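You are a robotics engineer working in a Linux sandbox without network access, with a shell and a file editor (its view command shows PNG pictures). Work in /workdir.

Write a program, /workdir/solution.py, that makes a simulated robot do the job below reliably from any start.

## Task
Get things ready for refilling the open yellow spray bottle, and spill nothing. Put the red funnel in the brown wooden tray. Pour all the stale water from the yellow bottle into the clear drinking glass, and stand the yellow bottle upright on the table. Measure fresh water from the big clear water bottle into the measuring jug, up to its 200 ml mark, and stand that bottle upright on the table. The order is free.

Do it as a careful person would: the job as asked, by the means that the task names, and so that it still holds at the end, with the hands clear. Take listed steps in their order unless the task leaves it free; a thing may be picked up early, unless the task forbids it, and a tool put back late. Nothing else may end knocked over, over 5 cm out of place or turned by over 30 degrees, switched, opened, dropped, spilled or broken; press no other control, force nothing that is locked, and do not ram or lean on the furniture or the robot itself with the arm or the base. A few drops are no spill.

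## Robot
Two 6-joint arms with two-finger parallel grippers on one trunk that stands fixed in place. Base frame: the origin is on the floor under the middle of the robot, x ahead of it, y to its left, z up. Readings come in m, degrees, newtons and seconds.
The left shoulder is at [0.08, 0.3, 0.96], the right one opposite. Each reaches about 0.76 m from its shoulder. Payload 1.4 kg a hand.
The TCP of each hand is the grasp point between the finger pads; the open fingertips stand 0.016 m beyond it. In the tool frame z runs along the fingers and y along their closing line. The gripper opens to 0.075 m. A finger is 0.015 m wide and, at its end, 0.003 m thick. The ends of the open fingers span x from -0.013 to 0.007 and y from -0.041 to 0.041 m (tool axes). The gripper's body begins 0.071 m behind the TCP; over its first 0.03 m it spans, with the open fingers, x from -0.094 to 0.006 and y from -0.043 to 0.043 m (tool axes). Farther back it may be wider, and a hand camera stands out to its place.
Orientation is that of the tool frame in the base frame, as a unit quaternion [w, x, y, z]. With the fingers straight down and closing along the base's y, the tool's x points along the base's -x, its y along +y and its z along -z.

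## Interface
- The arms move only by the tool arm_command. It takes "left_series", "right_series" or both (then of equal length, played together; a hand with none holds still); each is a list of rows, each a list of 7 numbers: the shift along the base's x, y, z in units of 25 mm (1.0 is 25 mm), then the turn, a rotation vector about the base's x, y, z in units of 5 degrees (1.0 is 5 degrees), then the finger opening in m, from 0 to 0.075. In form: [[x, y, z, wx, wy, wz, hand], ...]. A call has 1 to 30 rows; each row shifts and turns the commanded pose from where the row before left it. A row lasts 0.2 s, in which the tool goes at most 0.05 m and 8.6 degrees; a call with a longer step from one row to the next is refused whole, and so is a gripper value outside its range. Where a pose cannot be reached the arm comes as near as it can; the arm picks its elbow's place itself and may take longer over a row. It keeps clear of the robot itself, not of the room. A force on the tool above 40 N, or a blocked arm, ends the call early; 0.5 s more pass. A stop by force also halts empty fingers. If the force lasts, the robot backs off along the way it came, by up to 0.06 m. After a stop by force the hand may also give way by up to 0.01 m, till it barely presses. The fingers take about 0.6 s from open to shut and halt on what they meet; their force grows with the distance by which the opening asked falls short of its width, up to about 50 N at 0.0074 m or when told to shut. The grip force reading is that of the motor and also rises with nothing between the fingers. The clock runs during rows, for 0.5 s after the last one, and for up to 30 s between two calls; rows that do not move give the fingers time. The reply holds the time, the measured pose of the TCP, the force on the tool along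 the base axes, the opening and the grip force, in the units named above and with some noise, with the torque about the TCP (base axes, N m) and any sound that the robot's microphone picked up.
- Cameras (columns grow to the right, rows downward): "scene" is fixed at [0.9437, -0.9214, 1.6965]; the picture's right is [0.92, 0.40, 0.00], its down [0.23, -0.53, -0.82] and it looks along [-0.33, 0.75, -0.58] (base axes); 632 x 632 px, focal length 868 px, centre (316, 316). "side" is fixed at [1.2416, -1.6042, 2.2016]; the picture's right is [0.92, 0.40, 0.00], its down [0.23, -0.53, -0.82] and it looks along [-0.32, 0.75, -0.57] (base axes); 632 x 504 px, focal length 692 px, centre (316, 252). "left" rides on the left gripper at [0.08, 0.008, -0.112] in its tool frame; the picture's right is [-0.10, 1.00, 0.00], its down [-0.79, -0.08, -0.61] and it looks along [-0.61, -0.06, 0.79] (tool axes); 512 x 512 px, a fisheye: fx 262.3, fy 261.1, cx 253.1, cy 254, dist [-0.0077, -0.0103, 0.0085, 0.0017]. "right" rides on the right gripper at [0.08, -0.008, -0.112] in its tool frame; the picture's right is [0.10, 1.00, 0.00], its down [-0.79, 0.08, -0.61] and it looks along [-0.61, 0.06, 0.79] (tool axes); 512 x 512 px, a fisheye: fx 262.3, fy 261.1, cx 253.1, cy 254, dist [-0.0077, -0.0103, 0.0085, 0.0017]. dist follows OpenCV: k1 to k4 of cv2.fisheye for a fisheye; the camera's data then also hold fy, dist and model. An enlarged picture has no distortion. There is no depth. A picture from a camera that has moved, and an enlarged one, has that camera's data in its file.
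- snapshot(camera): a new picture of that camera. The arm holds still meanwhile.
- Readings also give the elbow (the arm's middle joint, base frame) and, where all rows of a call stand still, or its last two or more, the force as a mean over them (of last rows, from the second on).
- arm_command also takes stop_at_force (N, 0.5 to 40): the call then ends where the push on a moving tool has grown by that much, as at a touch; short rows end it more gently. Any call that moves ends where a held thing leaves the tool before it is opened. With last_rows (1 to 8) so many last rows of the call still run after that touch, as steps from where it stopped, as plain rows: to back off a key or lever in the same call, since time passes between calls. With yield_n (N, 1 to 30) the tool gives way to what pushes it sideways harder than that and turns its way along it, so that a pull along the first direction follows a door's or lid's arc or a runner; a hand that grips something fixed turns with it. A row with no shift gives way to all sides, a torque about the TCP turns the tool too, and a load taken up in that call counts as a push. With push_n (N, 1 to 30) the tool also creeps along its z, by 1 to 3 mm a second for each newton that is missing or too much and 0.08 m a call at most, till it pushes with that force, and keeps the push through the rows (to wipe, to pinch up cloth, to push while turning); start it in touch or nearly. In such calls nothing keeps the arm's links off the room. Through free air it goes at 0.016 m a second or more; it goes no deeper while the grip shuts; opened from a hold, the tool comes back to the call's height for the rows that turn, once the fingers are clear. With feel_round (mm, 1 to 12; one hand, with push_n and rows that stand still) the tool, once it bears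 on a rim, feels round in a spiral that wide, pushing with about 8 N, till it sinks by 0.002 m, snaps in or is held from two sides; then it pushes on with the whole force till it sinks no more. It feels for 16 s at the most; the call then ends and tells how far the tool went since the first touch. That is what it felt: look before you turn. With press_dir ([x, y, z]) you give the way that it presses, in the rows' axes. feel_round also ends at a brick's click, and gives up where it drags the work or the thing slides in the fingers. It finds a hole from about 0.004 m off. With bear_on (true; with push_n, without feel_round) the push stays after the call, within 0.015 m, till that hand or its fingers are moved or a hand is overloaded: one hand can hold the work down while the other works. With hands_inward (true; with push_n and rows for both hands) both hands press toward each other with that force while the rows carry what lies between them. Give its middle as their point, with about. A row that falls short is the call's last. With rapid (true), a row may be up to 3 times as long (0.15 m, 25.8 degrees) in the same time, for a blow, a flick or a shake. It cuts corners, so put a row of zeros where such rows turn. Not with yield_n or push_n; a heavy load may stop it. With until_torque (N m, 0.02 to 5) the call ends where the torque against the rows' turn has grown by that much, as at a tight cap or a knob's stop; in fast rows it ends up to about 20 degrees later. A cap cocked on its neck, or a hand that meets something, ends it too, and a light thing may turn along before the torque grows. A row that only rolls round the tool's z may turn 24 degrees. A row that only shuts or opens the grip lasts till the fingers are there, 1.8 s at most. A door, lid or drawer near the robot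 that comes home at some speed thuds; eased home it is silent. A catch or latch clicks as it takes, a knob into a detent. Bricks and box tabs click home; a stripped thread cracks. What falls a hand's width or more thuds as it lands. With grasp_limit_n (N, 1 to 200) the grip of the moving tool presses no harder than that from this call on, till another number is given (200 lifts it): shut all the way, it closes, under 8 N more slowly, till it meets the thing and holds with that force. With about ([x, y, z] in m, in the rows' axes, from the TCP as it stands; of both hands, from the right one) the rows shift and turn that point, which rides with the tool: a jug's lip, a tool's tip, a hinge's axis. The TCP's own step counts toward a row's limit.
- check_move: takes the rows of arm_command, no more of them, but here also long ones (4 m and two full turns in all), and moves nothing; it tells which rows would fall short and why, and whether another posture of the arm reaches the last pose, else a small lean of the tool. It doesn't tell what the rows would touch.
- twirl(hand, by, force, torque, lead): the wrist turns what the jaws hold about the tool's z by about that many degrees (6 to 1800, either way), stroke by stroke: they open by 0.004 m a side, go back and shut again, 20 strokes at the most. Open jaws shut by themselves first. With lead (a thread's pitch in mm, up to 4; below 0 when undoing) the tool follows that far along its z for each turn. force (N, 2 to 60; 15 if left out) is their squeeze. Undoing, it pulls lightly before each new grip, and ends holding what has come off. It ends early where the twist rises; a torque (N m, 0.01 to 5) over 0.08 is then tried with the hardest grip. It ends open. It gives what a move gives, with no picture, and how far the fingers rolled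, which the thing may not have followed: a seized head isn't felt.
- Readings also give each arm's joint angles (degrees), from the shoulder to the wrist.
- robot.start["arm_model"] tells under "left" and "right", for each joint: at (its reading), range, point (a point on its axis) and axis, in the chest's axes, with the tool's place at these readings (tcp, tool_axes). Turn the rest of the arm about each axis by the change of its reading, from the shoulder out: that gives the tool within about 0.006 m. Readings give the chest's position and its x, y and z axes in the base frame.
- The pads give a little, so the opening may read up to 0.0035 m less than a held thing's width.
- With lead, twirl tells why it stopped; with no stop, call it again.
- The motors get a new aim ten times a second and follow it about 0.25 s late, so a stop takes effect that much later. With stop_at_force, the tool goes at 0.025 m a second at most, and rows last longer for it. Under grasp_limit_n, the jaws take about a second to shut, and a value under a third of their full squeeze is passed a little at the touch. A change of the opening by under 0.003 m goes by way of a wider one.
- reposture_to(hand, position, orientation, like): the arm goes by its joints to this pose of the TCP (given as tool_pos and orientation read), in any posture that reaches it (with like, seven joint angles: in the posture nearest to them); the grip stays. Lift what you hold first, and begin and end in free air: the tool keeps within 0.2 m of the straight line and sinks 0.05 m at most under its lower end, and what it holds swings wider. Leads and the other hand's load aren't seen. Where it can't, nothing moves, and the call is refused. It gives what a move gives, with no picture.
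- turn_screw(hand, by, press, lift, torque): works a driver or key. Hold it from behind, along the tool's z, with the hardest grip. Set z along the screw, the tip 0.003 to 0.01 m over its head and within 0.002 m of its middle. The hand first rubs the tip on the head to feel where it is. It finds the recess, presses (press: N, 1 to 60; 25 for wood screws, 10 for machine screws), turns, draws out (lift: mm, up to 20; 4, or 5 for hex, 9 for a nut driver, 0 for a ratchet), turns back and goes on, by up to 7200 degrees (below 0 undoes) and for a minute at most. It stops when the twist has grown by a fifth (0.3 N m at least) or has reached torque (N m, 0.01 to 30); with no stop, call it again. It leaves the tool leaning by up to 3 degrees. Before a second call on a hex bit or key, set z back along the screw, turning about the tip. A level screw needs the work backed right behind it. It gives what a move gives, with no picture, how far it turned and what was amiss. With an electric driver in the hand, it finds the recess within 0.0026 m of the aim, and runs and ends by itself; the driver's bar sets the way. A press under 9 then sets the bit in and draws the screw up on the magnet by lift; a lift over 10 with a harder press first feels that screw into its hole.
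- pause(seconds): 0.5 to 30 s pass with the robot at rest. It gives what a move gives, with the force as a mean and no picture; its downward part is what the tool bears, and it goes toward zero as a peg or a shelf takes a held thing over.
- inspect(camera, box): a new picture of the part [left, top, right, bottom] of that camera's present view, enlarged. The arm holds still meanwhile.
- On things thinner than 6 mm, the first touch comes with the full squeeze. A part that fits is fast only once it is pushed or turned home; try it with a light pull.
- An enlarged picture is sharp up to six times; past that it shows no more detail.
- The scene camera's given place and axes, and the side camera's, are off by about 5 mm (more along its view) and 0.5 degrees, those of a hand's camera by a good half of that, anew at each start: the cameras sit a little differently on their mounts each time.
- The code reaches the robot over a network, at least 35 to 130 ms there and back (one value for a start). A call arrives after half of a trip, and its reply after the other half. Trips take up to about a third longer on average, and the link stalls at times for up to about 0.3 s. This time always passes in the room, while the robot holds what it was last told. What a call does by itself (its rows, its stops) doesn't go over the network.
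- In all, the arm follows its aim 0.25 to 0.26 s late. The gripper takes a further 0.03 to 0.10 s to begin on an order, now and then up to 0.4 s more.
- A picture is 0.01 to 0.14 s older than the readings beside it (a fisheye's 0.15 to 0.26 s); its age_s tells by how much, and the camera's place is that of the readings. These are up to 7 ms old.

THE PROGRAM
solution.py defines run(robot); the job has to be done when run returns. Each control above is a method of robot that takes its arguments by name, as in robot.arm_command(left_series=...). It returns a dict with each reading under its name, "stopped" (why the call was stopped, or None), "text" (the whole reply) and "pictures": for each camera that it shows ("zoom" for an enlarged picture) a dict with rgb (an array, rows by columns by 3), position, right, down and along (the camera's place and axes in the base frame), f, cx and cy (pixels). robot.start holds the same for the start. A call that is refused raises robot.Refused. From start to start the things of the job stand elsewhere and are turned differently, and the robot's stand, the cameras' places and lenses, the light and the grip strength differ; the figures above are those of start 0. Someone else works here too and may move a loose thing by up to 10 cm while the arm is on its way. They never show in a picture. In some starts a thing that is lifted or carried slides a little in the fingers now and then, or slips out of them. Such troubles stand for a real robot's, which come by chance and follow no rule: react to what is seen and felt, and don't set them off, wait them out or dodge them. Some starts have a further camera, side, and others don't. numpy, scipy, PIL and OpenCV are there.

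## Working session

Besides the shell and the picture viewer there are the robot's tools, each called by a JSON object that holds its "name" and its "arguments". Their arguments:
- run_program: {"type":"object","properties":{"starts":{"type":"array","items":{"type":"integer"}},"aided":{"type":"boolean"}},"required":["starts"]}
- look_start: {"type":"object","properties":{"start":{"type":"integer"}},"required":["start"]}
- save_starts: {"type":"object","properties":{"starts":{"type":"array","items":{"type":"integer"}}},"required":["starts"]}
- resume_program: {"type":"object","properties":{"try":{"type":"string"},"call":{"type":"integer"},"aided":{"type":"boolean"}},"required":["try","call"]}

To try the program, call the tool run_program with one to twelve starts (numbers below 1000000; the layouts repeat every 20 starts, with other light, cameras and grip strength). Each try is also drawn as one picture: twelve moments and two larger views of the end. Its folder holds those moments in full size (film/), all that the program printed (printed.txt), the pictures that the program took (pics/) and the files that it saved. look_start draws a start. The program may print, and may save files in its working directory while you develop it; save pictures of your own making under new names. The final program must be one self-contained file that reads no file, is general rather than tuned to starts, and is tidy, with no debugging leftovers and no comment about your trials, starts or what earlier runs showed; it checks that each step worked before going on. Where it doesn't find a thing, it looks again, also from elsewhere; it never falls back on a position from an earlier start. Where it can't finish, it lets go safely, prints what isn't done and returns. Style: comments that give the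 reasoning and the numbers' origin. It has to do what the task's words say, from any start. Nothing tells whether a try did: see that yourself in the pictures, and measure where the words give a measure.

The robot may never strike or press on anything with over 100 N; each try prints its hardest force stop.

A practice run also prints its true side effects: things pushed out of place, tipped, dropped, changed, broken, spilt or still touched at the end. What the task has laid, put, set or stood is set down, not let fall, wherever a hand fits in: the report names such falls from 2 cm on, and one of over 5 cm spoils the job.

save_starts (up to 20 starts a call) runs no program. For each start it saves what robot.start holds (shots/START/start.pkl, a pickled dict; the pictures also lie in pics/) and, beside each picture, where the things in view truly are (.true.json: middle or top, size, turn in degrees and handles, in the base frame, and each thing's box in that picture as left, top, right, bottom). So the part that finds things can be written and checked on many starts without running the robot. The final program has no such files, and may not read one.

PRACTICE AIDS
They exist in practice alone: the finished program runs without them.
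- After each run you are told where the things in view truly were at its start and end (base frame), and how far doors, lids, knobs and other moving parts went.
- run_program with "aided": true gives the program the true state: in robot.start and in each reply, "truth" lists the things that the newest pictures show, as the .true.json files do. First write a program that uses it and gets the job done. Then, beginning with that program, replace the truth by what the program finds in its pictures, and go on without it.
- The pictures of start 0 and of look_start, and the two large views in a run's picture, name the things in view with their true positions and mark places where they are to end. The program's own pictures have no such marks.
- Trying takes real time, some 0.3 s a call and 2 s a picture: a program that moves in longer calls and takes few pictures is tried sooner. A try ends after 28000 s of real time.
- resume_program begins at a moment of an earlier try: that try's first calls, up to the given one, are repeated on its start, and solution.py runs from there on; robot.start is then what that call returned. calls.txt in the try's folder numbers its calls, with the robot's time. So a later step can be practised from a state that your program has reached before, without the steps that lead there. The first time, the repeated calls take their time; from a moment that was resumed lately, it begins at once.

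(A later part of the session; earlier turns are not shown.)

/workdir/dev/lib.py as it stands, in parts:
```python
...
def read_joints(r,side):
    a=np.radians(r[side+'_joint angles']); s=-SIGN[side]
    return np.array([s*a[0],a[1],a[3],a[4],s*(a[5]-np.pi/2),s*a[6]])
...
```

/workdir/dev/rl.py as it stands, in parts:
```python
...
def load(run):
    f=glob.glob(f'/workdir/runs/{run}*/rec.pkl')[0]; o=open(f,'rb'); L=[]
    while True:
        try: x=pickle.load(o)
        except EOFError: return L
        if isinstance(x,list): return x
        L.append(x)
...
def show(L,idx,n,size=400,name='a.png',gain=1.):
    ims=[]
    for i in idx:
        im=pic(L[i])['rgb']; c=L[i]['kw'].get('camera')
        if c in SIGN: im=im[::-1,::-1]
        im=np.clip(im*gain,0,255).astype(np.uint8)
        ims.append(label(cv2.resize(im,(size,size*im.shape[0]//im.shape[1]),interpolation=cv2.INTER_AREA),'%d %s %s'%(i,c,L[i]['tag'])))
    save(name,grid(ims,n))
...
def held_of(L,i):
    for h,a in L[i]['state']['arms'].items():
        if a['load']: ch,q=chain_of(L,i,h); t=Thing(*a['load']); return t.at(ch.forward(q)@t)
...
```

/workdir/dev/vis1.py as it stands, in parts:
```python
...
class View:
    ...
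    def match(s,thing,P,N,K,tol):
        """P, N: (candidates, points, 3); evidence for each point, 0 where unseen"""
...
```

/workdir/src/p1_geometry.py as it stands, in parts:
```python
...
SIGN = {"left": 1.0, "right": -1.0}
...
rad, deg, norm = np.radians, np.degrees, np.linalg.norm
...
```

{"name": "run_program", "arguments": {"starts": [0,3,4,6,7,8], "aided": true}}

```text
start 0: the program ran to its end; ended at 338 s after 379 calls; force stops 0; side effects: none; picture: runs/011_start0/film.png
truly, at the start (base frame, m): funnel middle [0.504, -0.174, 0.782], turned -6.0 degrees; tray top [0.735, 0.156, 0.759], turned -45.0 degrees; yellow spray bottle middle [0.42, 0.148, 0.827], turned -4.0 degrees; tumbler middle [0.445, -0.064, 0.796], turned -44.0 degrees; pine table top [0.479, 0.197, 0.75], turned -45.0 degrees; big water bottle middle [0.643, -0.218, 0.908], turned 45.0 degrees; measuring jug middle [0.611, -0.003, 0.822], turned -45.0 degrees; sponge middle [0.325, 0.325, 0.766]; hand mirror middle [0.361, 0.474, 0.756], turned -41.0 degrees; teaspoon middle [0.223, 0.421, 0.757], turned -37.0 degrees; yellow sprayer nozzle middle [0.42, 0.527, 0.764], turned to 180.0 degrees (shut 0.0, open 180.0); yellow sprayer trigger middle [0.404, 0.543, 0.787], turned to -0.0 degrees (shut 0.0, open 24.0); spray head middle [0.358, 0.59, 0.823], turned 135.0 degrees; blue sprayer trigger middle [0.772, 0.377, 0.903], turned to -0.0 degrees (shut 0.0, open 24.0); blue sprayer nozzle middle [0.769, 0.381, 0.935], turned to 180.0 degrees (shut 0.0, open 180.0); wooden tray middle [0.735, 0.156, 0.781], turned -45.0 degrees
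truly, at the end (base frame, m): funnel middle [0.686, 0.188, 0.791], turned 14.0 degrees; tray top [0.735, 0.156, 0.759], turned -45.0 degrees; yellow spray bottle middle [0.421, 0.15, 0.827], turned -4.0 degrees; tumbler middle [0.445, -0.064, 0.796], turned -44.0 degrees; pine table top [0.479, 0.197, 0.75], turned -45.0 degrees; big water bottle middle [0.65, -0.22, 0.908], turned 46.0 degrees; measuring jug middle [0.611, -0.003, 0.822], turned -45.0 degrees; sponge middle [0.325, 0.325, 0.766]; teaspoon middle [0.223, 0.421, 0.757], turned -37.0 degrees; hand mirror middle [0.361, 0.474, 0.756], turned -41.0 degrees
truly, parts that move: yellow sprayer nozzle turns from 0 (shut) to 180 (open) degrees: 180 at the start, 180 to 180 on the way, 180 at the end; yellow sprayer trigger turns from 0 (shut) to 24 (open) degrees: -0 at the start, -0 to -0 on the way, -0 at the end; blue sprayer trigger turns from 0 (shut) to 24 (open) degrees: -0 at the start, -0 to -0 on the way, -0 at the end; blue sprayer nozzle turns from 0 (shut) to 180 (open) degrees: 180 at the start, 180 to 180 on the way, 180 at the end
Trouble: a pose is out of the left arm's reach.
Done: putting the funnel in the tray.
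Done: emptying the yellow bottle into the glass and standing it up.
Done: measuring 200 ml into the jug and standing the big bottle up.

start 3: the program ran to its end; ended at 365 s after 391 calls; force stops 0; side effects: none; picture: runs/011_start3/film.png
truly, at the start (base frame, m): funnel middle [0.312, 0.04, 0.782], turned -68.0 degrees; tray top [0.68, -0.01, 0.759], turned -90.0 degrees; yellow spray bottle middle [0.592, 0.25, 0.827], turned -8.0 degrees; tumbler middle [0.374, 0.209, 0.796], turned -92.0 degrees; pine table top [0.528, 0.2, 0.75], turned -90.0 degrees; big water bottle middle [0.37, -0.185, 0.908], turned 9.0 degrees; measuring jug middle [0.463, -0.01, 0.822], turned -82.0 degrees; sponge middle [0.51, 0.4, 0.766]; paper towel middle [0.578, -0.397, 0.755], its own corners [[0.491, -0.333, 0.752], [0.491, -0.333, 0.753], [0.684, -0.376, 0.755], [0.684, -0.376, 0.755]], 54% lying open; paper towel middle [0.579, -0.399, 0.757], its own corners [[0.492, -0.334, 0.754], [0.491, -0.336, 0.755], [0.685, -0.379, 0.757], [0.685, -0.378, 0.756]], 54% lying open; paper towel middle [0.586, -0.383, 0.751], its own corners [[0.526, -0.321, 0.75], [0.526, -0.321, 0.751], [0.67, -0.361, 0.751], [0.67, -0.361, 0.75]], 54% lying open; paper towel middle [0.587, -0.385, 0.752], its own corners [[0.525, -0.323, 0.752], [0.525, -0.324, 0.752], [0.672, -0.363, 0.752], [0.672, -0.363, 0.751]], 55% lying open; paper towel middle [0.592, -0.396, 0.754], its own corners [[0.518, -0.33, 0.754], [0.518, -0.33, 0.755], [0.69, -0.377, 0.754], [0.69, -0.377, 0.753]], 54% lying open; paper towel middle [0.594, -0.394, 0.753], its own corners [[0.522, -0.325, 0.753], [0.522, -0.325, 0.753], [0.692, -0.38, 0.751], [0.692, -0.379, 0.75]], 54% lying open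; teaspoon middle [0.505, 0.54, 0.757], turned -82.0 degrees; hand mirror middle [0.64, 0.48, 0.756], turned -86.0 degrees
truly, at the end (base frame, m): funnel middle [0.675, 0.046, 0.791], turned -16.0 degrees; tray top [0.68, -0.01, 0.759], turned -90.0 degrees; yellow spray bottle middle [0.597, 0.251, 0.827], turned -8.0 degrees; tumbler middle [0.374, 0.209, 0.796], turned -92.0 degrees; pine table top [0.528, 0.2, 0.75], turned -90.0 degrees; big water bottle middle [0.375, -0.188, 0.908], turned 9.0 degrees; measuring jug middle [0.463, -0.01, 0.822], turned -82.0 degrees
truly, parts that move: blue sprayer nozzle turns from 0 (shut) to 180 (open) degrees: 180 at the start, 180 to 180 on the way, 180 at the end; blue sprayer trigger turns from 0 (shut) to 24 (open) degrees: -0 at the start, -0 to -0 on the way, -0 at the end; yellow sprayer nozzle turns from 0 (shut) to 180 (open) degrees: 180 at the start, 180 to 180 on the way, 180 at the end; yellow sprayer trigger turns from 0 (shut) to 24 (open) degrees: -0 at the start, -0 to -0 on the way, -0 at the end; kitchen scale tare button slides from 0 (shut) to 2 (open) mm: -0 at the start, -0 to -0 on the way, -0 at the end
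Done: putting the funnel in the tray.
Done: emptying the yellow bottle into the glass and standing it up.
Done: measuring 200 ml into the jug and standing the big bottle up.

start 4: the program ran to its end; ended at 338 s after 395 calls; force stops 0; side effects: water bottle broken; picture: runs/011_start4/film.png
truly, at the start (base frame, m): funnel middle [0.276, 0.087, 0.782], turned -116.0 degrees; tray top [0.73, 0.04, 0.759], turned -90.0 degrees; yellow spray bottle middle [0.626, 0.316, 0.827], turned -107.0 degrees; tumbler middle [0.393, 0.239, 0.796], turned -68.0 degrees; pine table top [0.578, 0.25, 0.75], turned -90.0 degrees; big water bottle middle [0.473, -0.169, 0.908], turned -2.0 degrees; measuring jug middle [0.519, 0.026, 0.822], turned -101.0 degrees; sponge middle [0.56, 0.45, 0.766]; paper towel middle [0.629, -0.349, 0.757], its own corners [[0.542, -0.284, 0.754], [0.541, -0.286, 0.755], [0.735, -0.329, 0.757], [0.735, -0.328, 0.756]], 54% lying open; paper towel middle [0.628, -0.347, 0.755], its own corners [[0.541, -0.283, 0.752], [0.541, -0.283, 0.753], [0.734, -0.326, 0.755], [0.734, -0.326, 0.755]], 54% lying open; paper towel middle [0.636, -0.333, 0.751], its own corners [[0.576, -0.271, 0.75], [0.576, -0.271, 0.751], [0.72, -0.311, 0.751], [0.72, -0.311, 0.75]], 54% lying open; paper towel middle [0.637, -0.335, 0.752], its own corners [[0.575, -0.273, 0.752], [0.575, -0.274, 0.752], [0.722, -0.313, 0.752], [0.722, -0.313, 0.751]], 55% lying open; paper towel middle [0.642, -0.346, 0.754], its own corners [[0.568, -0.28, 0.754], [0.568, -0.28, 0.755], [0.74, -0.327, 0.754], [0.74, -0.327, 0.753]], 54% lying open; paper towel middle [0.644, -0.344, 0.753], its own corners [[0.572, -0.275, 0.753], [0.572, -0.275, 0.753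], [0.742, -0.33, 0.751], [0.742, -0.329, 0.75]], 54% lying open; teaspoon middle [0.555, 0.59, 0.757], turned -82.0 degrees; hand mirror middle [0.69, 0.53, 0.756], turned -86.0 degrees
truly, at the end (base frame, m): funnel middle [0.721, 0.09, 0.791], turned -40.0 degrees; tray top [0.73, 0.04, 0.759], turned -90.0 degrees; yellow spray bottle middle [0.631, 0.315, 0.827], turned -108.0 degrees; tumbler middle [0.393, 0.239, 0.796], turned -68.0 degrees; pine table top [0.578, 0.25, 0.75], turned -90.0 degrees; big water bottle middle [0.467, -0.174, 0.908], turned -1.0 degrees; measuring jug middle [0.519, 0.026, 0.822], turned -101.0 degrees
truly, parts that move: blue sprayer nozzle turns from 0 (shut) to 180 (open) degrees: 180 at the start, 180 to 180 on the way, 180 at the end; blue sprayer trigger turns from 0 (shut) to 24 (open) degrees: -0 at the start, -0 to -0 on the way, -0 at the end; yellow sprayer nozzle turns from 0 (shut) to 180 (open) degrees: 180 at the start, 180 to 180 on the way, 180 at the end; yellow sprayer trigger turns from 0 (shut) to 24 (open) degrees: -0 at the start, -0 to -0 on the way, -0 at the end; kitchen scale tare button slides from 0 (shut) to 2 (open) mm: -0 at the start, -0 to -0 on the way, -0 at the end
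Done: putting the funnel in the tray.
Done: emptying the yellow bottle into the glass and standing it up.
Done: measuring 200 ml into the jug and standing the big bottle up.

start 6: the program ran to its end; ended at 397 s after 456 calls; force stops 0; side effects: none; picture: runs/011_start6/film.png
truly, at the start (base frame, m): funnel middle [0.366, 0.018, 0.782], turned 172.0 degrees; tray top [0.73, 0.09, 0.759], turned -90.0 degrees; yellow spray bottle middle [0.538, 0.369, 0.827], turned 59.0 degrees; tumbler middle [0.327, 0.202, 0.796], turned -129.0 degrees; pine table top [0.578, 0.3, 0.75], turned -90.0 degrees; big water bottle middle [0.37, -0.142, 0.908], turned -161.0 degrees; measuring jug middle [0.523, 0.069, 0.822], turned -78.0 degrees; paper towel middle [0.629, -0.299, 0.757], its own corners [[0.542, -0.234, 0.754], [0.541, -0.236, 0.755], [0.735, -0.279, 0.757], [0.735, -0.278, 0.756]], 54% lying open; paper towel middle [0.628, -0.297, 0.755], its own corners [[0.541, -0.233, 0.752], [0.541, -0.233, 0.753], [0.734, -0.276, 0.755], [0.734, -0.276, 0.755]], 54% lying open; paper towel middle [0.636, -0.283, 0.751], its own corners [[0.576, -0.221, 0.75], [0.576, -0.221, 0.751], [0.72, -0.261, 0.751], [0.72, -0.261, 0.75]], 54% lying open; paper towel middle [0.637, -0.285, 0.752], its own corners [[0.575, -0.223, 0.752], [0.575, -0.224, 0.752], [0.722, -0.263, 0.752], [0.722, -0.263, 0.751]], 55% lying open; paper towel middle [0.642, -0.296, 0.754], its own corners [[0.568, -0.23, 0.754], [0.568, -0.23, 0.755], [0.74, -0.277, 0.754], [0.74, -0.277, 0.753]], 54% lying open; paper towel middle [0.644, -0.294, 0.753], its own corners [[0.572, -0.225, 0.753], [0.572, -0.225, 0.753], [0.742, -0.28, 0.751], [0.742, -0.279, 0.75]], 54%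 lying open; sponge middle [0.56, 0.5, 0.766]; teaspoon middle [0.555, 0.64, 0.757], turned -82.0 degrees; hand mirror middle [0.69, 0.58, 0.756], turned -86.0 degrees
truly, at the end (base frame, m): funnel middle [0.712, 0.146, 0.791], turned -164.0 degrees; tray top [0.73, 0.09, 0.759], turned -90.0 degrees; yellow spray bottle middle [0.537, 0.367, 0.827], turned 57.0 degrees; tumbler middle [0.327, 0.202, 0.796], turned -129.0 degrees; pine table top [0.578, 0.3, 0.75], turned -90.0 degrees; big water bottle middle [0.376, -0.147, 0.908], turned -161.0 degrees; measuring jug middle [0.523, 0.069, 0.822], turned -78.0 degrees
truly, parts that move: blue sprayer nozzle turns from 0 (shut) to 180 (open) degrees: 180 at the start, 180 to 180 on the way, 180 at the end; blue sprayer trigger turns from 0 (shut) to 24 (open) degrees: -0 at the start, -0 to -0 on the way, -0 at the end; yellow sprayer nozzle turns from 0 (shut) to 180 (open) degrees: 180 at the start, 180 to 180 on the way, 180 at the end; yellow sprayer trigger turns from 0 (shut) to 24 (open) degrees: -0 at the start, -0 to -0 on the way, -0 at the end; kitchen scale tare button slides from 0 (shut) to 2 (open) mm: -0 at the start, -0 to -0 on the way, -0 at the end
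Planning anew: the glass is gone from its place.
Done: putting the funnel in the tray.
Done: emptying the yellow bottle into the glass and standing it up.
Done: measuring 200 ml into the jug and standing the big bottle up.

start 7: the program ran to its end; ended at 408 s after 432 calls; force stops 0; side effects: water bottle broken; picture: runs/011_start7/film.png
truly, at the start (base frame, m): funnel middle [0.281, 0.034, 0.782], turned 80.0 degrees; tray top [0.73, 0.04, 0.759], turned -90.0 degrees; yellow spray bottle middle [0.494, 0.303, 0.827], turned 17.0 degrees; tumbler middle [0.307, 0.217, 0.796], turned -13.0 degrees; pine table top [0.578, 0.25, 0.75], turned -90.0 degrees; big water bottle middle [0.451, -0.2, 0.908], turned -60.0 degrees; measuring jug middle [0.527, 0.033, 0.822], turned -93.0 degrees; sponge middle [0.56, 0.45, 0.766]; paper towel middle [0.629, -0.349, 0.757], its own corners [[0.542, -0.284, 0.754], [0.541, -0.286, 0.755], [0.735, -0.329, 0.757], [0.735, -0.328, 0.756]], 54% lying open; paper towel middle [0.628, -0.347, 0.755], its own corners [[0.541, -0.283, 0.752], [0.541, -0.283, 0.753], [0.734, -0.326, 0.755], [0.734, -0.326, 0.755]], 54% lying open; paper towel middle [0.636, -0.333, 0.751], its own corners [[0.576, -0.271, 0.75], [0.576, -0.271, 0.751], [0.72, -0.311, 0.751], [0.72, -0.311, 0.75]], 54% lying open; paper towel middle [0.637, -0.335, 0.752], its own corners [[0.575, -0.273, 0.752], [0.575, -0.274, 0.752], [0.722, -0.313, 0.752], [0.722, -0.313, 0.751]], 55% lying open; paper towel middle [0.642, -0.346, 0.754], its own corners [[0.568, -0.28, 0.754], [0.568, -0.28, 0.755], [0.74, -0.327, 0.754], [0.74, -0.327, 0.753]], 54% lying open; paper towel middle [0.644, -0.344, 0.753], its own corners [[0.572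, -0.275, 0.753], [0.572, -0.275, 0.753], [0.742, -0.33, 0.751], [0.742, -0.329, 0.75]], 54% lying open; teaspoon middle [0.555, 0.59, 0.757], turned -82.0 degrees; hand mirror middle [0.69, 0.53, 0.756], turned -86.0 degrees
truly, at the end (base frame, m): funnel middle [0.713, 0.1, 0.791], turned -176.0 degrees; tray top [0.73, 0.04, 0.759], turned -90.0 degrees; yellow spray bottle middle [0.498, 0.305, 0.827], turned 17.0 degrees; tumbler middle [0.307, 0.217, 0.796], turned -13.0 degrees; pine table top [0.578, 0.25, 0.75], turned -90.0 degrees; big water bottle middle [0.409, -0.188, 0.908], turned -48.0 degrees; measuring jug middle [0.527, 0.033, 0.822], turned -93.0 degrees
truly, parts that move: blue sprayer trigger turns from 0 (shut) to 24 (open) degrees: -0 at the start, -0 to -0 on the way, -0 at the end; yellow sprayer nozzle turns from 0 (shut) to 180 (open) degrees: 180 at the start, 180 to 180 on the way, 180 at the end; blue sprayer nozzle turns from 0 (shut) to 180 (open) degrees: 180 at the start, 180 to 180 on the way, 180 at the end; yellow sprayer trigger turns from 0 (shut) to 24 (open) degrees: -0 at the start, -0 to -0 on the way, -0 at the end; kitchen scale tare button slides from 0 (shut) to 2 (open) mm: -0 at the start, -0 to -0 on the way, -0 at the end
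 gone from its place.
Traceback (most recent call last):
  File "solution.py", line 1468, in persist
    return action(*args)
  File "solution.py", line 1744, in g
    try: r = f(self, *a, **k)
             ~^^^^^^^^^^^^^^^
  File "solution.py", line 1506, in take
    self.sight(arm, thing)
    ~~~~~~~~~~^^^^^^^^^^^^
  File "solution.py", line 1527, in sight
    self.eyes.review()
    ~~~~~~~~~~~~~~~~^^
  File "solution.py", line 1744, in g
    try: r = f(self, *a, **k)
             ~^^^^^^^^^^^^^^^
  File "solution.py", line 1236, in review
    raise Moved(" and ".join(news))
<run_path>.Moved: the big bottle is gone from its place

During handling of the above exception, another exception occurred:

Traceback (most recent call last):
  File "solution.py", line 1781, in run
    try: (exp if 'exp' in globals() else _run)(R)
         ~~~~~~~~~~~~~~~~~~~~~~~~~~~~~~~~~~~~~^^^
  File "solution.py", line 1697, in run
    if not job.done(name) and not job.attempt(job.do, name):
                                  ~~~~~~~~~~~^^^^^^^^^^^^^^
  File "solution.py", line 1680, in attempt
    action(*args)
    ~~~~~~^^^^^^^
  File "solution.py", line 1662, in do
    arm = self.persist(self.take, name)
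  File "solution.py", line 1471, in persist
    self.find_missing()
    ~~~~~~~~~~~~~~~~~^^
  File "solution.py", line 1484, in find_missing
    self.eyes.seek([self.eyes.look(name) for name in [*self.eyes.fixed, *SIGN]])
                    ~~~~~~~~~~~~~~^^^^^^
  File "solution.py", line 1139, in look
    self.locate_hand(arm, view)
    ~~~~~~~~~~~~~~~~^^^^^^^^^^^
  File "solution.py", line 1744, in g
    try: r = f(self, *a, **k)
             ~^^^^^^^^^^^^^^^
  File "solution.py", line 1166, in locate_hand
    for guess in [0.0, *(aims(view, things, slack) if spread > 0.3 else [])]:
                         ~~~~^^^^^^^^^^^^^^^^^^^^^
  File "solution.py", line 857, in aims
    errors = draws @ np.linalg.cholesky(slack + 1e-12 * np.eye(6)).T
                     ~~~~~~~~~~~~~~~~~~^^^^^^^^^^^^^^^^^^^^^^^^^^^
numpy.linalg.LinAlgError: Matrix is not positive definite

start 8: the program ran to its end; ended at 394 s after 476 calls; force stops 0; side effects: none; picture: runs/011_start8/film.png
truly, at the start (base frame, m): funnel middle [0.383, -0.017, 0.782], turned 125.0 degrees; tray top [0.721, -0.019, 0.759], turned -88.0 degrees; yellow spray bottle middle [0.526, 0.211, 0.827], turned 86.0 degrees; tumbler middle [0.397, 0.153, 0.796], turned -111.0 degrees; pine table top [0.578, 0.2, 0.75], turned -90.0 degrees; big water bottle middle [0.494, -0.22, 0.908], turned 5.0 degrees; measuring jug middle [0.524, 0.016, 0.822], turned 89.0 degrees; sponge middle [0.56, 0.4, 0.766]; teaspoon middle [0.555, 0.54, 0.757], turned -82.0 degrees; hand mirror middle [0.69, 0.48, 0.756], turned -86.0 degrees; paper towel middle [0.628, -0.397, 0.755], its own corners [[0.541, -0.333, 0.752], [0.541, -0.333, 0.753], [0.734, -0.376, 0.755], [0.734, -0.376, 0.755]],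 54% lying open; paper towel middle [0.629, -0.399, 0.757], its own corners [[0.542, -0.334, 0.754], [0.541, -0.336, 0.755], [0.735, -0.379, 0.757], [0.735, -0.378, 0.756]], 54% lying open; paper towel middle [0.636, -0.383, 0.751], its own corners [[0.576, -0.321, 0.75], [0.576, -0.321, 0.751], [0.72, -0.361, 0.751], [0.72, -0.361, 0.75]], 54% lying open; paper towel middle [0.637, -0.385, 0.752], its own corners [[0.575, -0.323, 0.752], [0.575, -0.324, 0.752], [0.722, -0.363, 0.752], [0.722, -0.363, 0.751]], 55% lying open; paper towel middle [0.642, -0.396, 0.754], its own corners [[0.568, -0.33, 0.754], [0.568, -0.33, 0.755], [0.74, -0.377, 0.754], [0.74, -0.377, 0.753]], 54% lying open; paper towel middle [0.644, -0.394, 0.753], its own corners [[0.572, -0.325, 0.753], [0.572, -0.325, 0.753], [0.742, -0.38, 0.751], [0.742, -0.379, 0.75]], 54% lying open
truly, at the end (base frame, m): funnel middle [0.703, 0.042, 0.791], turned 139.0 degrees; tray top [0.721, -0.019, 0.759], turned -88.0 degrees; yellow spray bottle middle [0.529, 0.209, 0.827], turned 86.0 degrees; tumbler middle [0.397, 0.153, 0.796], turned -111.0 degrees; pine table top [0.578, 0.2, 0.75], turned -90.0 degrees; big water bottle middle [0.488, -0.225, 0.908], turned 0.0 degrees; measuring jug middle [0.524, 0.016, 0.822], turned 89.0 degrees
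truly, parts that move: blue sprayer nozzle turns from 0 (shut) to 180 (open) degrees: 180 at the start, 180 to 180 on the way, 180 at the end; blue sprayer trigger turns from 0 (shut) to 24 (open) degrees: -0 at the start, -0 to -0 on the way, -0 at the end; yellow sprayer trigger turns from 0 (shut) to 24 (open) degrees: -0 at the start, -0 to -0 on the way, -0 at the end; yellow sprayer nozzle turns from 0 (shut) to 180 (open) degrees: 180 at the start, 180 to 180 on the way, 180 at the end
Done: putting the funnel in the tray.
Done: emptying the yellow bottle into the glass and standing it up.
Done: measuring 200 ml into the jug and standing the big bottle up.
```

```bash
cd /workdir; ls runs | tail -7; cd dev; export OMP_NUM_THREADS=1; python - <<'E'
from rl import *
import re
for run in ['010_start0','010_start1','010_start2','011_start0','011_start3','011_start4','011_start6','011_start7','011_start8']:
    L=load(run); out={}
    for i,e in enumerate(L):
        r=e['reply']
        if e['name']!='arm_command': continue
        for h in SIGN:
            ld=e['state']['arms'][h]['load']
            if ld: out.setdefault(ld[0][:3],[]).append((r[h+'_gripper_force'],r[h+'_gripper_width']))
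        t=[l for l in r['text'].split('\n') if not re.match(r'(left|right)_|time|chest',l)]
        if t and any('ound' in x or 'hear' in x or 'crack' in x for x in t): print('   ',i,e['tag'],t)
    print(run,{k:'F %.0f-%.0f w %.1f-%.1f'%(np.min(v,0)[0],np.max(v,0)[0],np.min(v,0)[1]*1e3,np.max(v,0)[1]*1e3) for k,v in out.items()})
E
```

```text
010_start2
011_start0
011_start3
011_start4
011_start6
011_start7
011_start8
010_start0 {'yel': 'F 47-50 w 59.5-59.8', 'big': 'F 45-47 w 63.6-63.8'}
010_start1 {'fun': 'F 55-57 w 15.2-15.2', 'yel': 'F 50-56 w 60.1-61.1', 'big': 'F 48-50 w 61.5-61.7'}
010_start2 {'fun': 'F 55-56 w 14.7-14.9', 'yel': 'F 53-56 w 55.0-55.4', 'big': 'F 52-56 w 60.3-61.0'}
011_start0 {'fun': 'F 50-50 w 14.2-14.2', 'yel': 'F 48-50 w 60.5-61.0', 'big': 'F 44-46 w 63.6-63.8'}
011_start3 {'fun': 'F 60-61 w 14.5-14.6', 'yel': 'F 57-60 w 59.6-60.1', 'big': 'F 51-53 w 61.6-61.7'}
    231 take big bottle ["left joints allow a turn about the tool's z of: [120.0, -110.0]", 'heard: crack']
011_start4 {'fun': 'F 59-60 w 14.6-14.6', 'yel': 'F 54-61 w 58.7-59.7', 'big': 'F 50-54 w 56.2-56.6'}
011_start6 {'fun': 'F 49-51 w 14.7-14.7', 'yel': 'F 42-51 w 57.0-60.2', 'big': 'F 41-43 w 61.1-61.4'}
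    250 take big bottle ["left joints allow a turn about the tool's z of: [110.0, -110.0]", 'heard: crack']
011_start7 {'fun': 'F 60-61 w 14.6-14.6', 'yel': 'F 57-60 w 60.4-61.0', 'big': 'F 54-56 w 57.7-57.8'}
011_start8 {'fun': 'F 54-55 w 14.7-14.7', 'yel': 'F 52-55 w 59.8-60.3', 'big': 'F 46-51 w 61.6-63.3'}
```

```bash
cd /workdir; sed -n '/take big/,$p' runs/011_start7/log.txt | cut -c1-170 | head -90
```

```text
214 216s == take big bottle wall 377
214 216s    way l 8 goal [-52  32 123 -69   1  -2] gap 28
230 233s      hand l NO blur 6>6 [ 3.1 -1.3  0.8] d 0.0 0.0 b0.41/0.3
233 235s      hand l ok blur 6>1 [ 3.  -1.2  0.8] d 7.4 0.8 b0.79/0.7 j0.23/0.5 t0.43/0.4
236 237s      hand l ok blur 2>1 [ 3.1 -1.   0.7] d 0.3 0.2 b0.80/0.8
238 238s      hand l ok blur 1>1 [ 3.2 -0.9  0.7] d 0.1 0.1 b0.81/0.8
242 242s      hand l ok blur 3>1 [ 3.3 -0.9  0.7] d 1.2 0.2 b0.70/0.7
247 247s      hand l ok blur 3>2 [ 3.3 -0.8  0.7] d 0.9 0.1 b0.57/0.6
250 250s SOUND heard crack
253 254s    taken left 0.0578
255 254s      hand l NO blur 5>5 [ 3.3 -0.8  0.7] d 0.0 0.0 
256 254s      hand r ok blur 2>2 [ 3.2 -1.8  1.6] d 0.5 0.2 j0.56/0.3 g0.74/0.7 t0.60/0.5 y0.63/0.4
257 254s      load 0.52 d [  0.6  -0.  -10.5] tilt 5.6 > 2.2 w 0.0578
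257 254s == pour l big wall 435
257 254s    way l 3 goal [-42  20 124 -49 -12 -59] gap 61
264 262s      hand l ok blur 5>1 [ 2.8 -0.2  0.9] d 5.2 1.0 j0.53/0.8 t0.51/1.0 f0.40/1.0
265 262s      hand r ok blur 2>2 [ 3.2 -1.8  1.6] d 1.2 0.2 j0.40/0.8 g0.76/0.7 t0.51/0.9 f0.56/1.0 y0.74/0.5
266 262s      load 0.70 d [ 5.5 10.1  3.3] tilt 52.6 > 53.7 w 0.0578
266 262s    way r 2 goal [-12 -36  98  67  -4 -45] gap 73
270 269s STOPPED stopped in row 6 (left hand): the arm was blocked; the commanded pose is now the measured one
271 270s !! play the left arm was stopped: stopped in row 6 (left hand): the arm was blocked; the commanded pose is now the measured one
272 272s == clear_hands  wall 468
272 272s == put l big wall 468
272 272s    way l 3 goal [-53  35  94 -38  -1  -1] gap 50
277 278s      hand l NO blur 5>5 [ 2.8 -0.2  0.9] d 0.0 0.0 
278 278s      hand r ok blur 2>2 [ 3.3 -1.8  1.5] d 0.7 0.1 j0.68/0.6 g0.77/0.7 t0.47/0.6 y0.57/0.9
279 278s      load 0.49 d [ 0.5  0.2 -2.2] tilt 5.4 > 5.4 w 0.0578
284 284s      lowered: foot -2.2 tilt 4.2
286 286s      hand l ok blur 7>2 [ 3.  -0.1  1. ] d 9.4 0.9 b0.58/0.5
296 296s      hand l NO blur 4>4 [ 3.  -0.1  1. ] d 0.0 0.0 b0.16/0.7
297 296s    err {'jug': [1, -1, 0], 'gla': [1, -2, 0], 'tra': [0, -4, 0], 'fun': [1, -5, 0], 'yel': [3, -4, 0], 'big': [55, -46, 7]} 
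297 296s    way l 3 goal [ 12 -36  98  67   5  45] gap 72
300 298s      hand l NO blur 4>4 [ 3.  -0.1  1. ] d 0.0 0.0 b0.30/0.8
301 298s      hand r ok blur 2>2 [ 3.4 -1.8  1.5] d 1.0 0.1 j0.45/0.7 g0.76/0.7 t0.69/0.8 f0.64/1.0 b0.15/0.9
301 298s      search big 3 old 0.23/1.0 new 0.32 [-31.  41.   0.]
301 298s !! review the big bottle is gone from its place
301 298s    way l 2 goal [ 12 -36  98  67   5  45] gap 72
305 308s      hand l ok blur 5>2 [ 3.  -0.1  1.4] d 4.4 1.0 j0.65/1.0 g0.88/1.0 t0.59/0.9 f0.77/1.0 y0.35/1.0 b0.67/1.0
306 308s      hand r ok blur 2>1 [ 3.4 -1.8  1.5] d 0.1 0.0 j0.55/1.0 g0.77/0.7 t0.60/1.0 f0.66/1.0 y0.60/1.0 b0.12/0.9
306 308s      search big 3 old 0.37/1.0 new 0.60 [-142. -222.    0.]
307 308s    way l 2 goal [ 12 -36  98  67   5  45] gap 72
310 311s      hand l ok blur 2>2 [ 3.3 -0.2  1.6] d 1.9 0.3 j0.65/1.0 g0.87/1.0 t0.60/1.0 f0.79/1.0 y0.40/1.0 b0.80/1.0
310 311s == clear_hands  wall 549
310 311s    way l 2 goal [ 12 -36  98  67   5  45] gap 72
313 312s      hand l ok blur 2>1 [ 3.3 -0.2  1.6] d 1.0 0.2 j0.67/1.0 g0.87/1.0 t0.57/1.0 f0.81/1.0 y0.39/1.0 b0.79/1.0
313 312s == take big bottle wall 554
313 312s    way l 4 goal [-58  28 132 -73  -5  -3] gap 27
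316 317s      hand l ok blur 2>2 [ 3.3 -0.   1.9] d 1.4 0.2 j0.65/1.0 t0.59/1.0 f0.78/1.0 y0.33/0.6 b0.67/1.0
319 319s      hand l ok blur 3>1 [3.2 0.1 1.6] d 1.7 0.4 j0.69/1.0 t0.60/0.9 f0.80/1.0 b0.60/1.0
320 319s      hand r ok blur 1>1 [ 3.5 -1.8  1.4] d 0.8 0.0 j0.54/1.0 g0.77/0.7 t0.60/1.0 f0.67/1.0 y0.58/1.0 b0.72/0.9
323 322s      hand l ok blur 3>1 [3.2 0.3 1.5] d 1.2 0.3 j0.69/0.7 t0.66/0.6 b0.49/1.0
324 322s      hand r ok blur 1>1 [ 3.5 -1.8  1.4] d 0.5 0.0 j0.54/1.0 g0.83/0.7 t0.59/1.0 f0.67/1.0 y0.55/1.0 b0.73/0.9
327 324s      hand l ok blur 3>1 [3.1 0.2 1.5] d 1.6 0.1 j0.72/0.3 t0.66/0.3 b0.59/0.9
328 324s      hand r ok blur 1>1 [ 3.5 -1.9  1.3] d 0.5 0.0 j0.54/1.0 g0.79/0.7 t0.60/1.0 f0.69/1.0 y0.60/1.0 b0.74/0.9
331 326s      hand l ok blur 3>1 [ 3.2 -0.1  1.4] d 2.3 0.2 t0.60/0.2 b0.57/0.9
332 326s      hand r ok blur 1>1 [ 3.5 -1.9  1.3] d 0.2 0.0 j0.54/1.0 g0.75/0.7 t0.58/1.0 f0.67/1.0 y0.70/0.4 b0.74/0.9
335 328s      hand l ok blur 3>1 [ 3.1 -0.1  1.5] d 1.9 0.3 b0.45/0.8
336 328s      hand r ok blur 1>1 [ 3.5 -1.9  1.3] d 0.3 0.0 j0.54/1.0 t0.59/1.0 f0.68/1.0 y0.49/0.4 b0.75/0.9
338 330s      hand l ok blur 2>1 [ 3.2 -0.1  1.4] d 2.7 0.3 b0.46/0.8
340 330s      hand r ok blur 1>1 [ 3.5 -1.9  1.3] d 0.2 0.0 j0.51/0.9 t0.59/1.0 f0.67/1.0 y0.65/0.3 b0.76/0.9
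342 332s      hand l NO blur 2>2 [ 3.2 -0.1  1.4] d 0.0 0.0 b0.44/0.7
344 332s      hand l NO blur 2>2 [ 3.2 -0.1  1.4] d 0.0 0.0 b0.42/0.7
345 332s      hand r ok blur 1>1 [ 3.6 -1.9  1.2] d 0.2 0.0 j0.45/0.9 g0.74/0.2 t0.58/1.0 f0.68/1.0 y0.51/0.2 b0.77/0.9
348 334s      hand l NO blur 2>2 [ 3.2 -0.1  1.4] d 0.0 0.0 b0.44/0.7
350 334s      hand l NO blur 2>2 [ 3.2 -0.1  1.4] d 0.0 0.0 b0.43/0.7
351 334s      hand r ok blur 1>1 [ 3.6 -1.9  1.2] d 0.2 0.0 j0.46/0.9 g0.78/0.4 t0.60/1.0 f0.68/1.0 y0.69/0.2 b0.77/0.9
359 342s      hand l ok blur 4>2 [ 3.2 -0.1  1.4] d 1.4 0.2 b0.53/0.6
361 342s      hand l ok blur 2>1 [ 3.2 -0.1  1.3] d 0.5 0.1 b0.53/0.6
362 342s      hand r ok blur 1>1 [ 3.6 -1.9  1.2] d 0.3 0.0 j0.57/0.6 g0.83/0.3 t0.65/0.8 f0.67/1.0 b0.24/0.9
362 342s      search big 3 old 0.31/1.0 new 0.35 [-24.  47.   0.]
362 342s !! review the big bottle is gone from its place
366 349s    way l 3 goal [ 12 -36  98  67   5  45] gap 72
371 359s      hand l ok blur 5>2 [ 3.  -0.2  1.4] d 2.2 0.5 j0.64/1.0 g0.88/1.0 t0.62/0.9 f0.80/1.0 y0.36/1.0 b0.74/1.0
372 359s      hand r ok blur 1>1 [ 3.6 -1.9  1.2] d 0.2 0.0 j0.55/1.0 g0.76/0.7 t0.58/1.0 f0.67/1.0 y0.63/1.0 b0.76/0.9
372 359s      search big 3 old 0.63/1.0 new 0.63 [-143. -222.    0.]
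373 359s == take big bottle wall 692
373 359s    way l 4 goal [-58  28 132 -73  -5  -2] gap 27
376 366s      hand l ok blur 3>2 [ 3.2 -0.3  1.6] d 1.2 0.2 j0.66/1.0 g0.86/0.5 t0.63/1.0 f0.79/1.0 y0.39/1.0 b0.62/1.0
377 366s      hand r ok blur 1>1 [ 3.6 -1.9  1.2] d 0.1 0.0 j0.54/1.0 g0.76/0.7 t0.58/1.0 f0.67/1.0 y0.61/1.0 b0.76/0.9
380 368s      hand l ok blur 3>1 [3.  0.  1.6] d 0.9 0.3 j0.68/1.0 t0.61/1.0 f0.81/1.0 b0.53/1.0
381 368s      hand r ok blur 1>1 [ 3.6 -1.9  1.2] d 0.1 0.0 j0.54/1.0 g0.77/0.7 t0.58/1.0 f0.66/1.0 y0.59/1.0 b0.76/0.9
384 370s      hand l ok blur 3>1 [3.  0.3 1.5] d 1.4 0.3 j0.65/0.8 t0.62/0.6 f0.89/0.6 b0.55/1.0
385 370s      hand r ok blur 1>1 [ 3.6 -1.9  1.2] d 0.1 0.0 j0.54/1.0 g0.82/0.7 t0.58/1.0 f0.66/1.0 y0.59/1.0 b0.76/0.9
388 373s      hand l ok blur 3>1 [3.1 0.3 1.4] d 1.7 0.2 j0.75/0.4 t0.51/0.4 b0.59/1.0
389 373s      hand r ok blur 1>1 [ 3.6 -1.9  1.2] d 0.1 0.0 j0.53/1.0 g0.78/0.7 t0.59/1.0 f0.68/1.0 y0.60/1.0 b0.77/0.9
392 375s      hand l ok blur 3>1 [ 3.2 -0.   1.5] d 1.5 0.3 j0.51/0.2 t0.61/0.3 b0.57/1.0
393 375s      hand r ok blur 1>1 [ 3.6 -1.9  1.2] d 0.1 0.0 j0.55/1.0 g0.76/0.7 t0.59/1.0 f0.70/1.0 y0.66/0.4 b0.77/0.9
396 377s      hand l ok blur 2>0 [ 3.3 -0.1  1.4] d 1.5 0.2 t0.67/0.3 b0.55/0.9
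397 377s      hand r ok blur 1>1 [ 3.6 -1.9  1.1] d 0.1 0.0 j0.51/0.9 g0.67/0.3 t0.58/1.0 f0.67/1.0 b0.77/0.9
399 378s      hand l ok blur 2>nan [ 3.3 -0.1  1.4] d 1.0 0.1 b0.56/0.8
```

```bash
cd /workdir/dev; export OMP_NUM_THREADS=1; python - <<'E'
from rl import *
np.set_printoptions(precision=1,suppress=True,linewidth=200)
L=load('011_start7')
for i in list(range(262,298)):
    e=L[i]; r=e['reply']
    if 'left_joint angles' in r and e['name']!='snapshot':
        t=held_of(L,i+1)
        print(i,e['name'][:5],len(e['kw'].get('left_series',[])),deg(read_joints(r,'left')),deg(L[i+1]['state']['arms']['left']['told']),r['left_ft_force'],r['left_wrist_torque'],r['left_gripper_width'],t and (t.p*1000).round(),r['stopped'])
print([l for l in L[270]['reply']['text'].split('\n') if not l.startswith(('left_','right_'))])
show(L,[255,263,264,265,273,276,277,286,295,296,299,300],4,330)
E
```

```text
262 arm_c 10 [-41.5  20.4 124.1 -46.4 -12.4 -57.6] [-41.5  17.7 123.3 -52.9 -12.3 -61.1] [2.9, -4.9, -6.2] [0.41, -0.24, 0.0] 0.0578 [ 385. -187.  849.] None
267 arm_c 0 [-41.5  20.3 124.1 -46.4 -12.4 -57.6] [-41.5  17.7 123.3 -52.9 -12.3 -61.1] [2.3, -4.0, -5.4] [0.41, -0.22, 0.01] 0.0578 [ 388. -183.  851.] None
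268 arm_c 3 [-42.4  20.3 123.6 -45.3 -13.1 -57.9] [-42.6  17.8 121.7 -50.7 -12.9 -61.5] [-0.5, 1.8, -6.9] [0.33, -0.33, -0.03] 0.0578 [ 383. -187.  852.] None
269 arm_c 6 [-42.7  21.9 123.6 -48.2 -12.  -67.1] [-42.8  20.8 122.2 -55.2 -11.4 -71.2] [-2.5, 2.4, -2.3] [0.47, -0.21, 0.04] 0.0578 [ 375. -214.  881.] None
270 arm_c 6 [-42.6  26.1 124.9 -45.7 -10.6 -73.4] [-42.7  24.  123.2 -58.7  -9.5 -80.8] [0.1, -0.6, -1.4] [0.32, -0.25, -0.02] 0.0578 [ 355. -211.  843.] stopped in row 6 (left hand): the arm was blocked; the commanded pose is now the measured one
271 pause 0 [-42.6  26.1 125.  -45.7 -10.6 -73.4] [-42.6  26.1 125.  -45.7 -10.6 -73.4] [1.0, -0.1, -1.8] [0.36, -0.2, 0.0] 0.0578 [ 354. -211.  842.] None
272 arm_c 5 [-41.7  22.9 121.7 -45.8 -10.1 -59.1] [-42.6  20.3 122.5 -46.7 -12.9 -58.5] [-1.0, 0.0, -8.0] [0.25, -0.22, 0.06] 0.0578 [ 382. -195.  850.] None
273 arm_c 14 [-48.   32.   97.6 -35.6   5.9 -21.6] [-51.1  31.3 101.4 -42.   -3.5 -17.7] [-4.1, 4.5, -3.8] [-0.05, -0.22, 0.05] 0.0578 [ 397. -210.  819.] None
275 arm_c 7 [-51.6  34.4  91.2 -30.2   6.3  -3.5] [-55.2  34.5  96.6 -41.9  -4.9   1.5] [-2.7, 4.6, -4.7] [-0.12, -0.09, 0.06] 0.0578 [ 428. -198.  809.] None
280 arm_c 4 [-51.9  36.   92.5 -30.4   9.6  -3.6] [-55.5  36.4  98.7 -42.2  -1.3   1. ] [0.3, 0.1, -2.4] [-0.05, -0.08, 0.04] 0.0578 [ 412. -191.  782.] None
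281 arm_c 5 [-52.9  37.8  96.1 -36.8   6.7  -3.2] [-56.5  39.4 101.2 -49.9  -4.9   1.7] [0.5, 0.2, -2.3] [-0.03, -0.03, -0.03] 0.0577 [ 413. -192.  759.] None
282 arm_c 2 [-53.1  39.6  97.4 -41.6   6.5  -3.3] [-56.6  42.6 102.  -52.9  -4.9   1.7] [0.8, -0.7, 0.4] [0.12, 0.09, -0.02] 0.0578 [ 416. -199.  748.] None
283 arm_c 2 [-53.1  39.9  97.6 -42.8   6.5  -3.3] [-56.7  43.1 102.2 -53.5  -4.9   1.7] [0.4, 0.5, 0.9] [0.13, 0.12, -0.04] 0.0578 [ 418. -201.  748.] None
284 arm_c 2 [-53.1  40.2  97.7 -43.8   6.5  -3.3] [-56.7  43.6 102.3 -54.2  -4.9   1.7] [0.4, 0.3, 0.6] [0.14, 0.06, -0.03] 0.0577 None None
285 arm_c 5 [-53.2  40.2  97.8 -46.9   6.5  -3.2] [-56.7  43.6 102.3 -54.2  -4.9   1.7] [0.1, 0.7, 0.3] [0.12, 0.06, 0.01] 0.075 None None
287 arm_c 4 [-56.8  37.4 102.5 -49.3   3.2  -3.3] [-60.8  40.1 107.  -55.9  -8.3   1.3] [3.4, -3.2, -0.9] [0.09, 0.05, -0.07] 0.0748 None None
288 arm_c 2 [-57.2  37.4 102.6 -49.6   2.7  -3.3] [-61.1  41.1 107.  -55.9  -8.3   1.3] [1.4, -1.5, -1.0] [0.02, 0.04, -0.05] 0.0748 None None
289 arm_c 2 [-57.3  37.5 102.8 -49.9   2.5  -3.2] [-61.1  42.2 107.  -55.9  -8.3   1.3] [0.8, -0.1, 2.6] [0.04, 0.06, -0.08] 0.0748 None None
290 arm_c 2 [-57.3  37.8 102.8 -50.5   2.7  -3.3] [-61.   42.9 107.  -55.9  -8.3   1.3] [0.2, 0.7, 2.0] [0.03, 0.03, -0.03] 0.0748 None None
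291 arm_c 4 [-57.4  36.3 106.6 -51.5   7.9  -3.4] [-61.2  39.3 111.7 -57.   -2.9   0.8] [2.4, -3.4, -0.6] [0.02, -0.02, 0.04] 0.0748 None None
292 arm_c 3 [-57.4  33.  111.7 -52.7   7.   -3.4] [-61.4  36.2 116.5 -59.3  -4.5   0.9] [2.8, -3.1, -1.1] [0.06, -0.04, -0.05] 0.075 None None
293 arm_c 3 [-57.4  30.3 116.5 -54.7   6.   -3.3] [-61.8  33.8 121.  -61.6  -6.1   1. ] [3.8, -3.1, -2.6] [0.11, 0.02, -0.03] 0.0749 None None
294 arm_c 3 [-57.5  27.5 121.2 -56.5   4.7  -3.2] [-62.   31.8 125.4 -63.8  -7.7   1.1] [3.2, -4.6, -1.8] [0.06, -0.08, -0.06] 0.0749 None None
295 arm_c 3 [-57.6  25.4 125.5 -58.4   3.5  -3.2] [-62.2  30.2 129.6 -65.9  -9.3   1.2] [1.7, -2.2, -1.5] [0.06, -0.01, -0.02] 0.0748 None None
['time: 269.0', "left joints allow a turn about the tool's z of: [190.0, -40.0]", 'chest position: [-0.0001, -0.0001, 0.9598]', 'chest axes: [[1.0, 0.0, 0.0], [0.0, 1.0, 0.0], [0.0, 0.0, 1.0]]', 'stops so far: 1', 'stopped in row 6 (left hand): the arm was blocked; the commanded pose is now the measured one']Traceback (most recent call last):
  File "<stdin>", line 10, in <module>
  File "/workdir/dev/rl.py", line 16, in show
    im=pic(L[i])['rgb']; c=L[i]['kw'].get('camera')
       ~~~^^^^^^
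  File "/workdir/dev/rl.py", line 10, in pic
    P=e['reply']['pictures']; p=P[k] if k else next(iter(P.values())); return dict(p,rgb=cv2.imdecode(p['rgb'],cv2.IMREAD_COLOR))
                                               ~~~~^^^^^^^^^^^^^^^^^^
StopIteration
```

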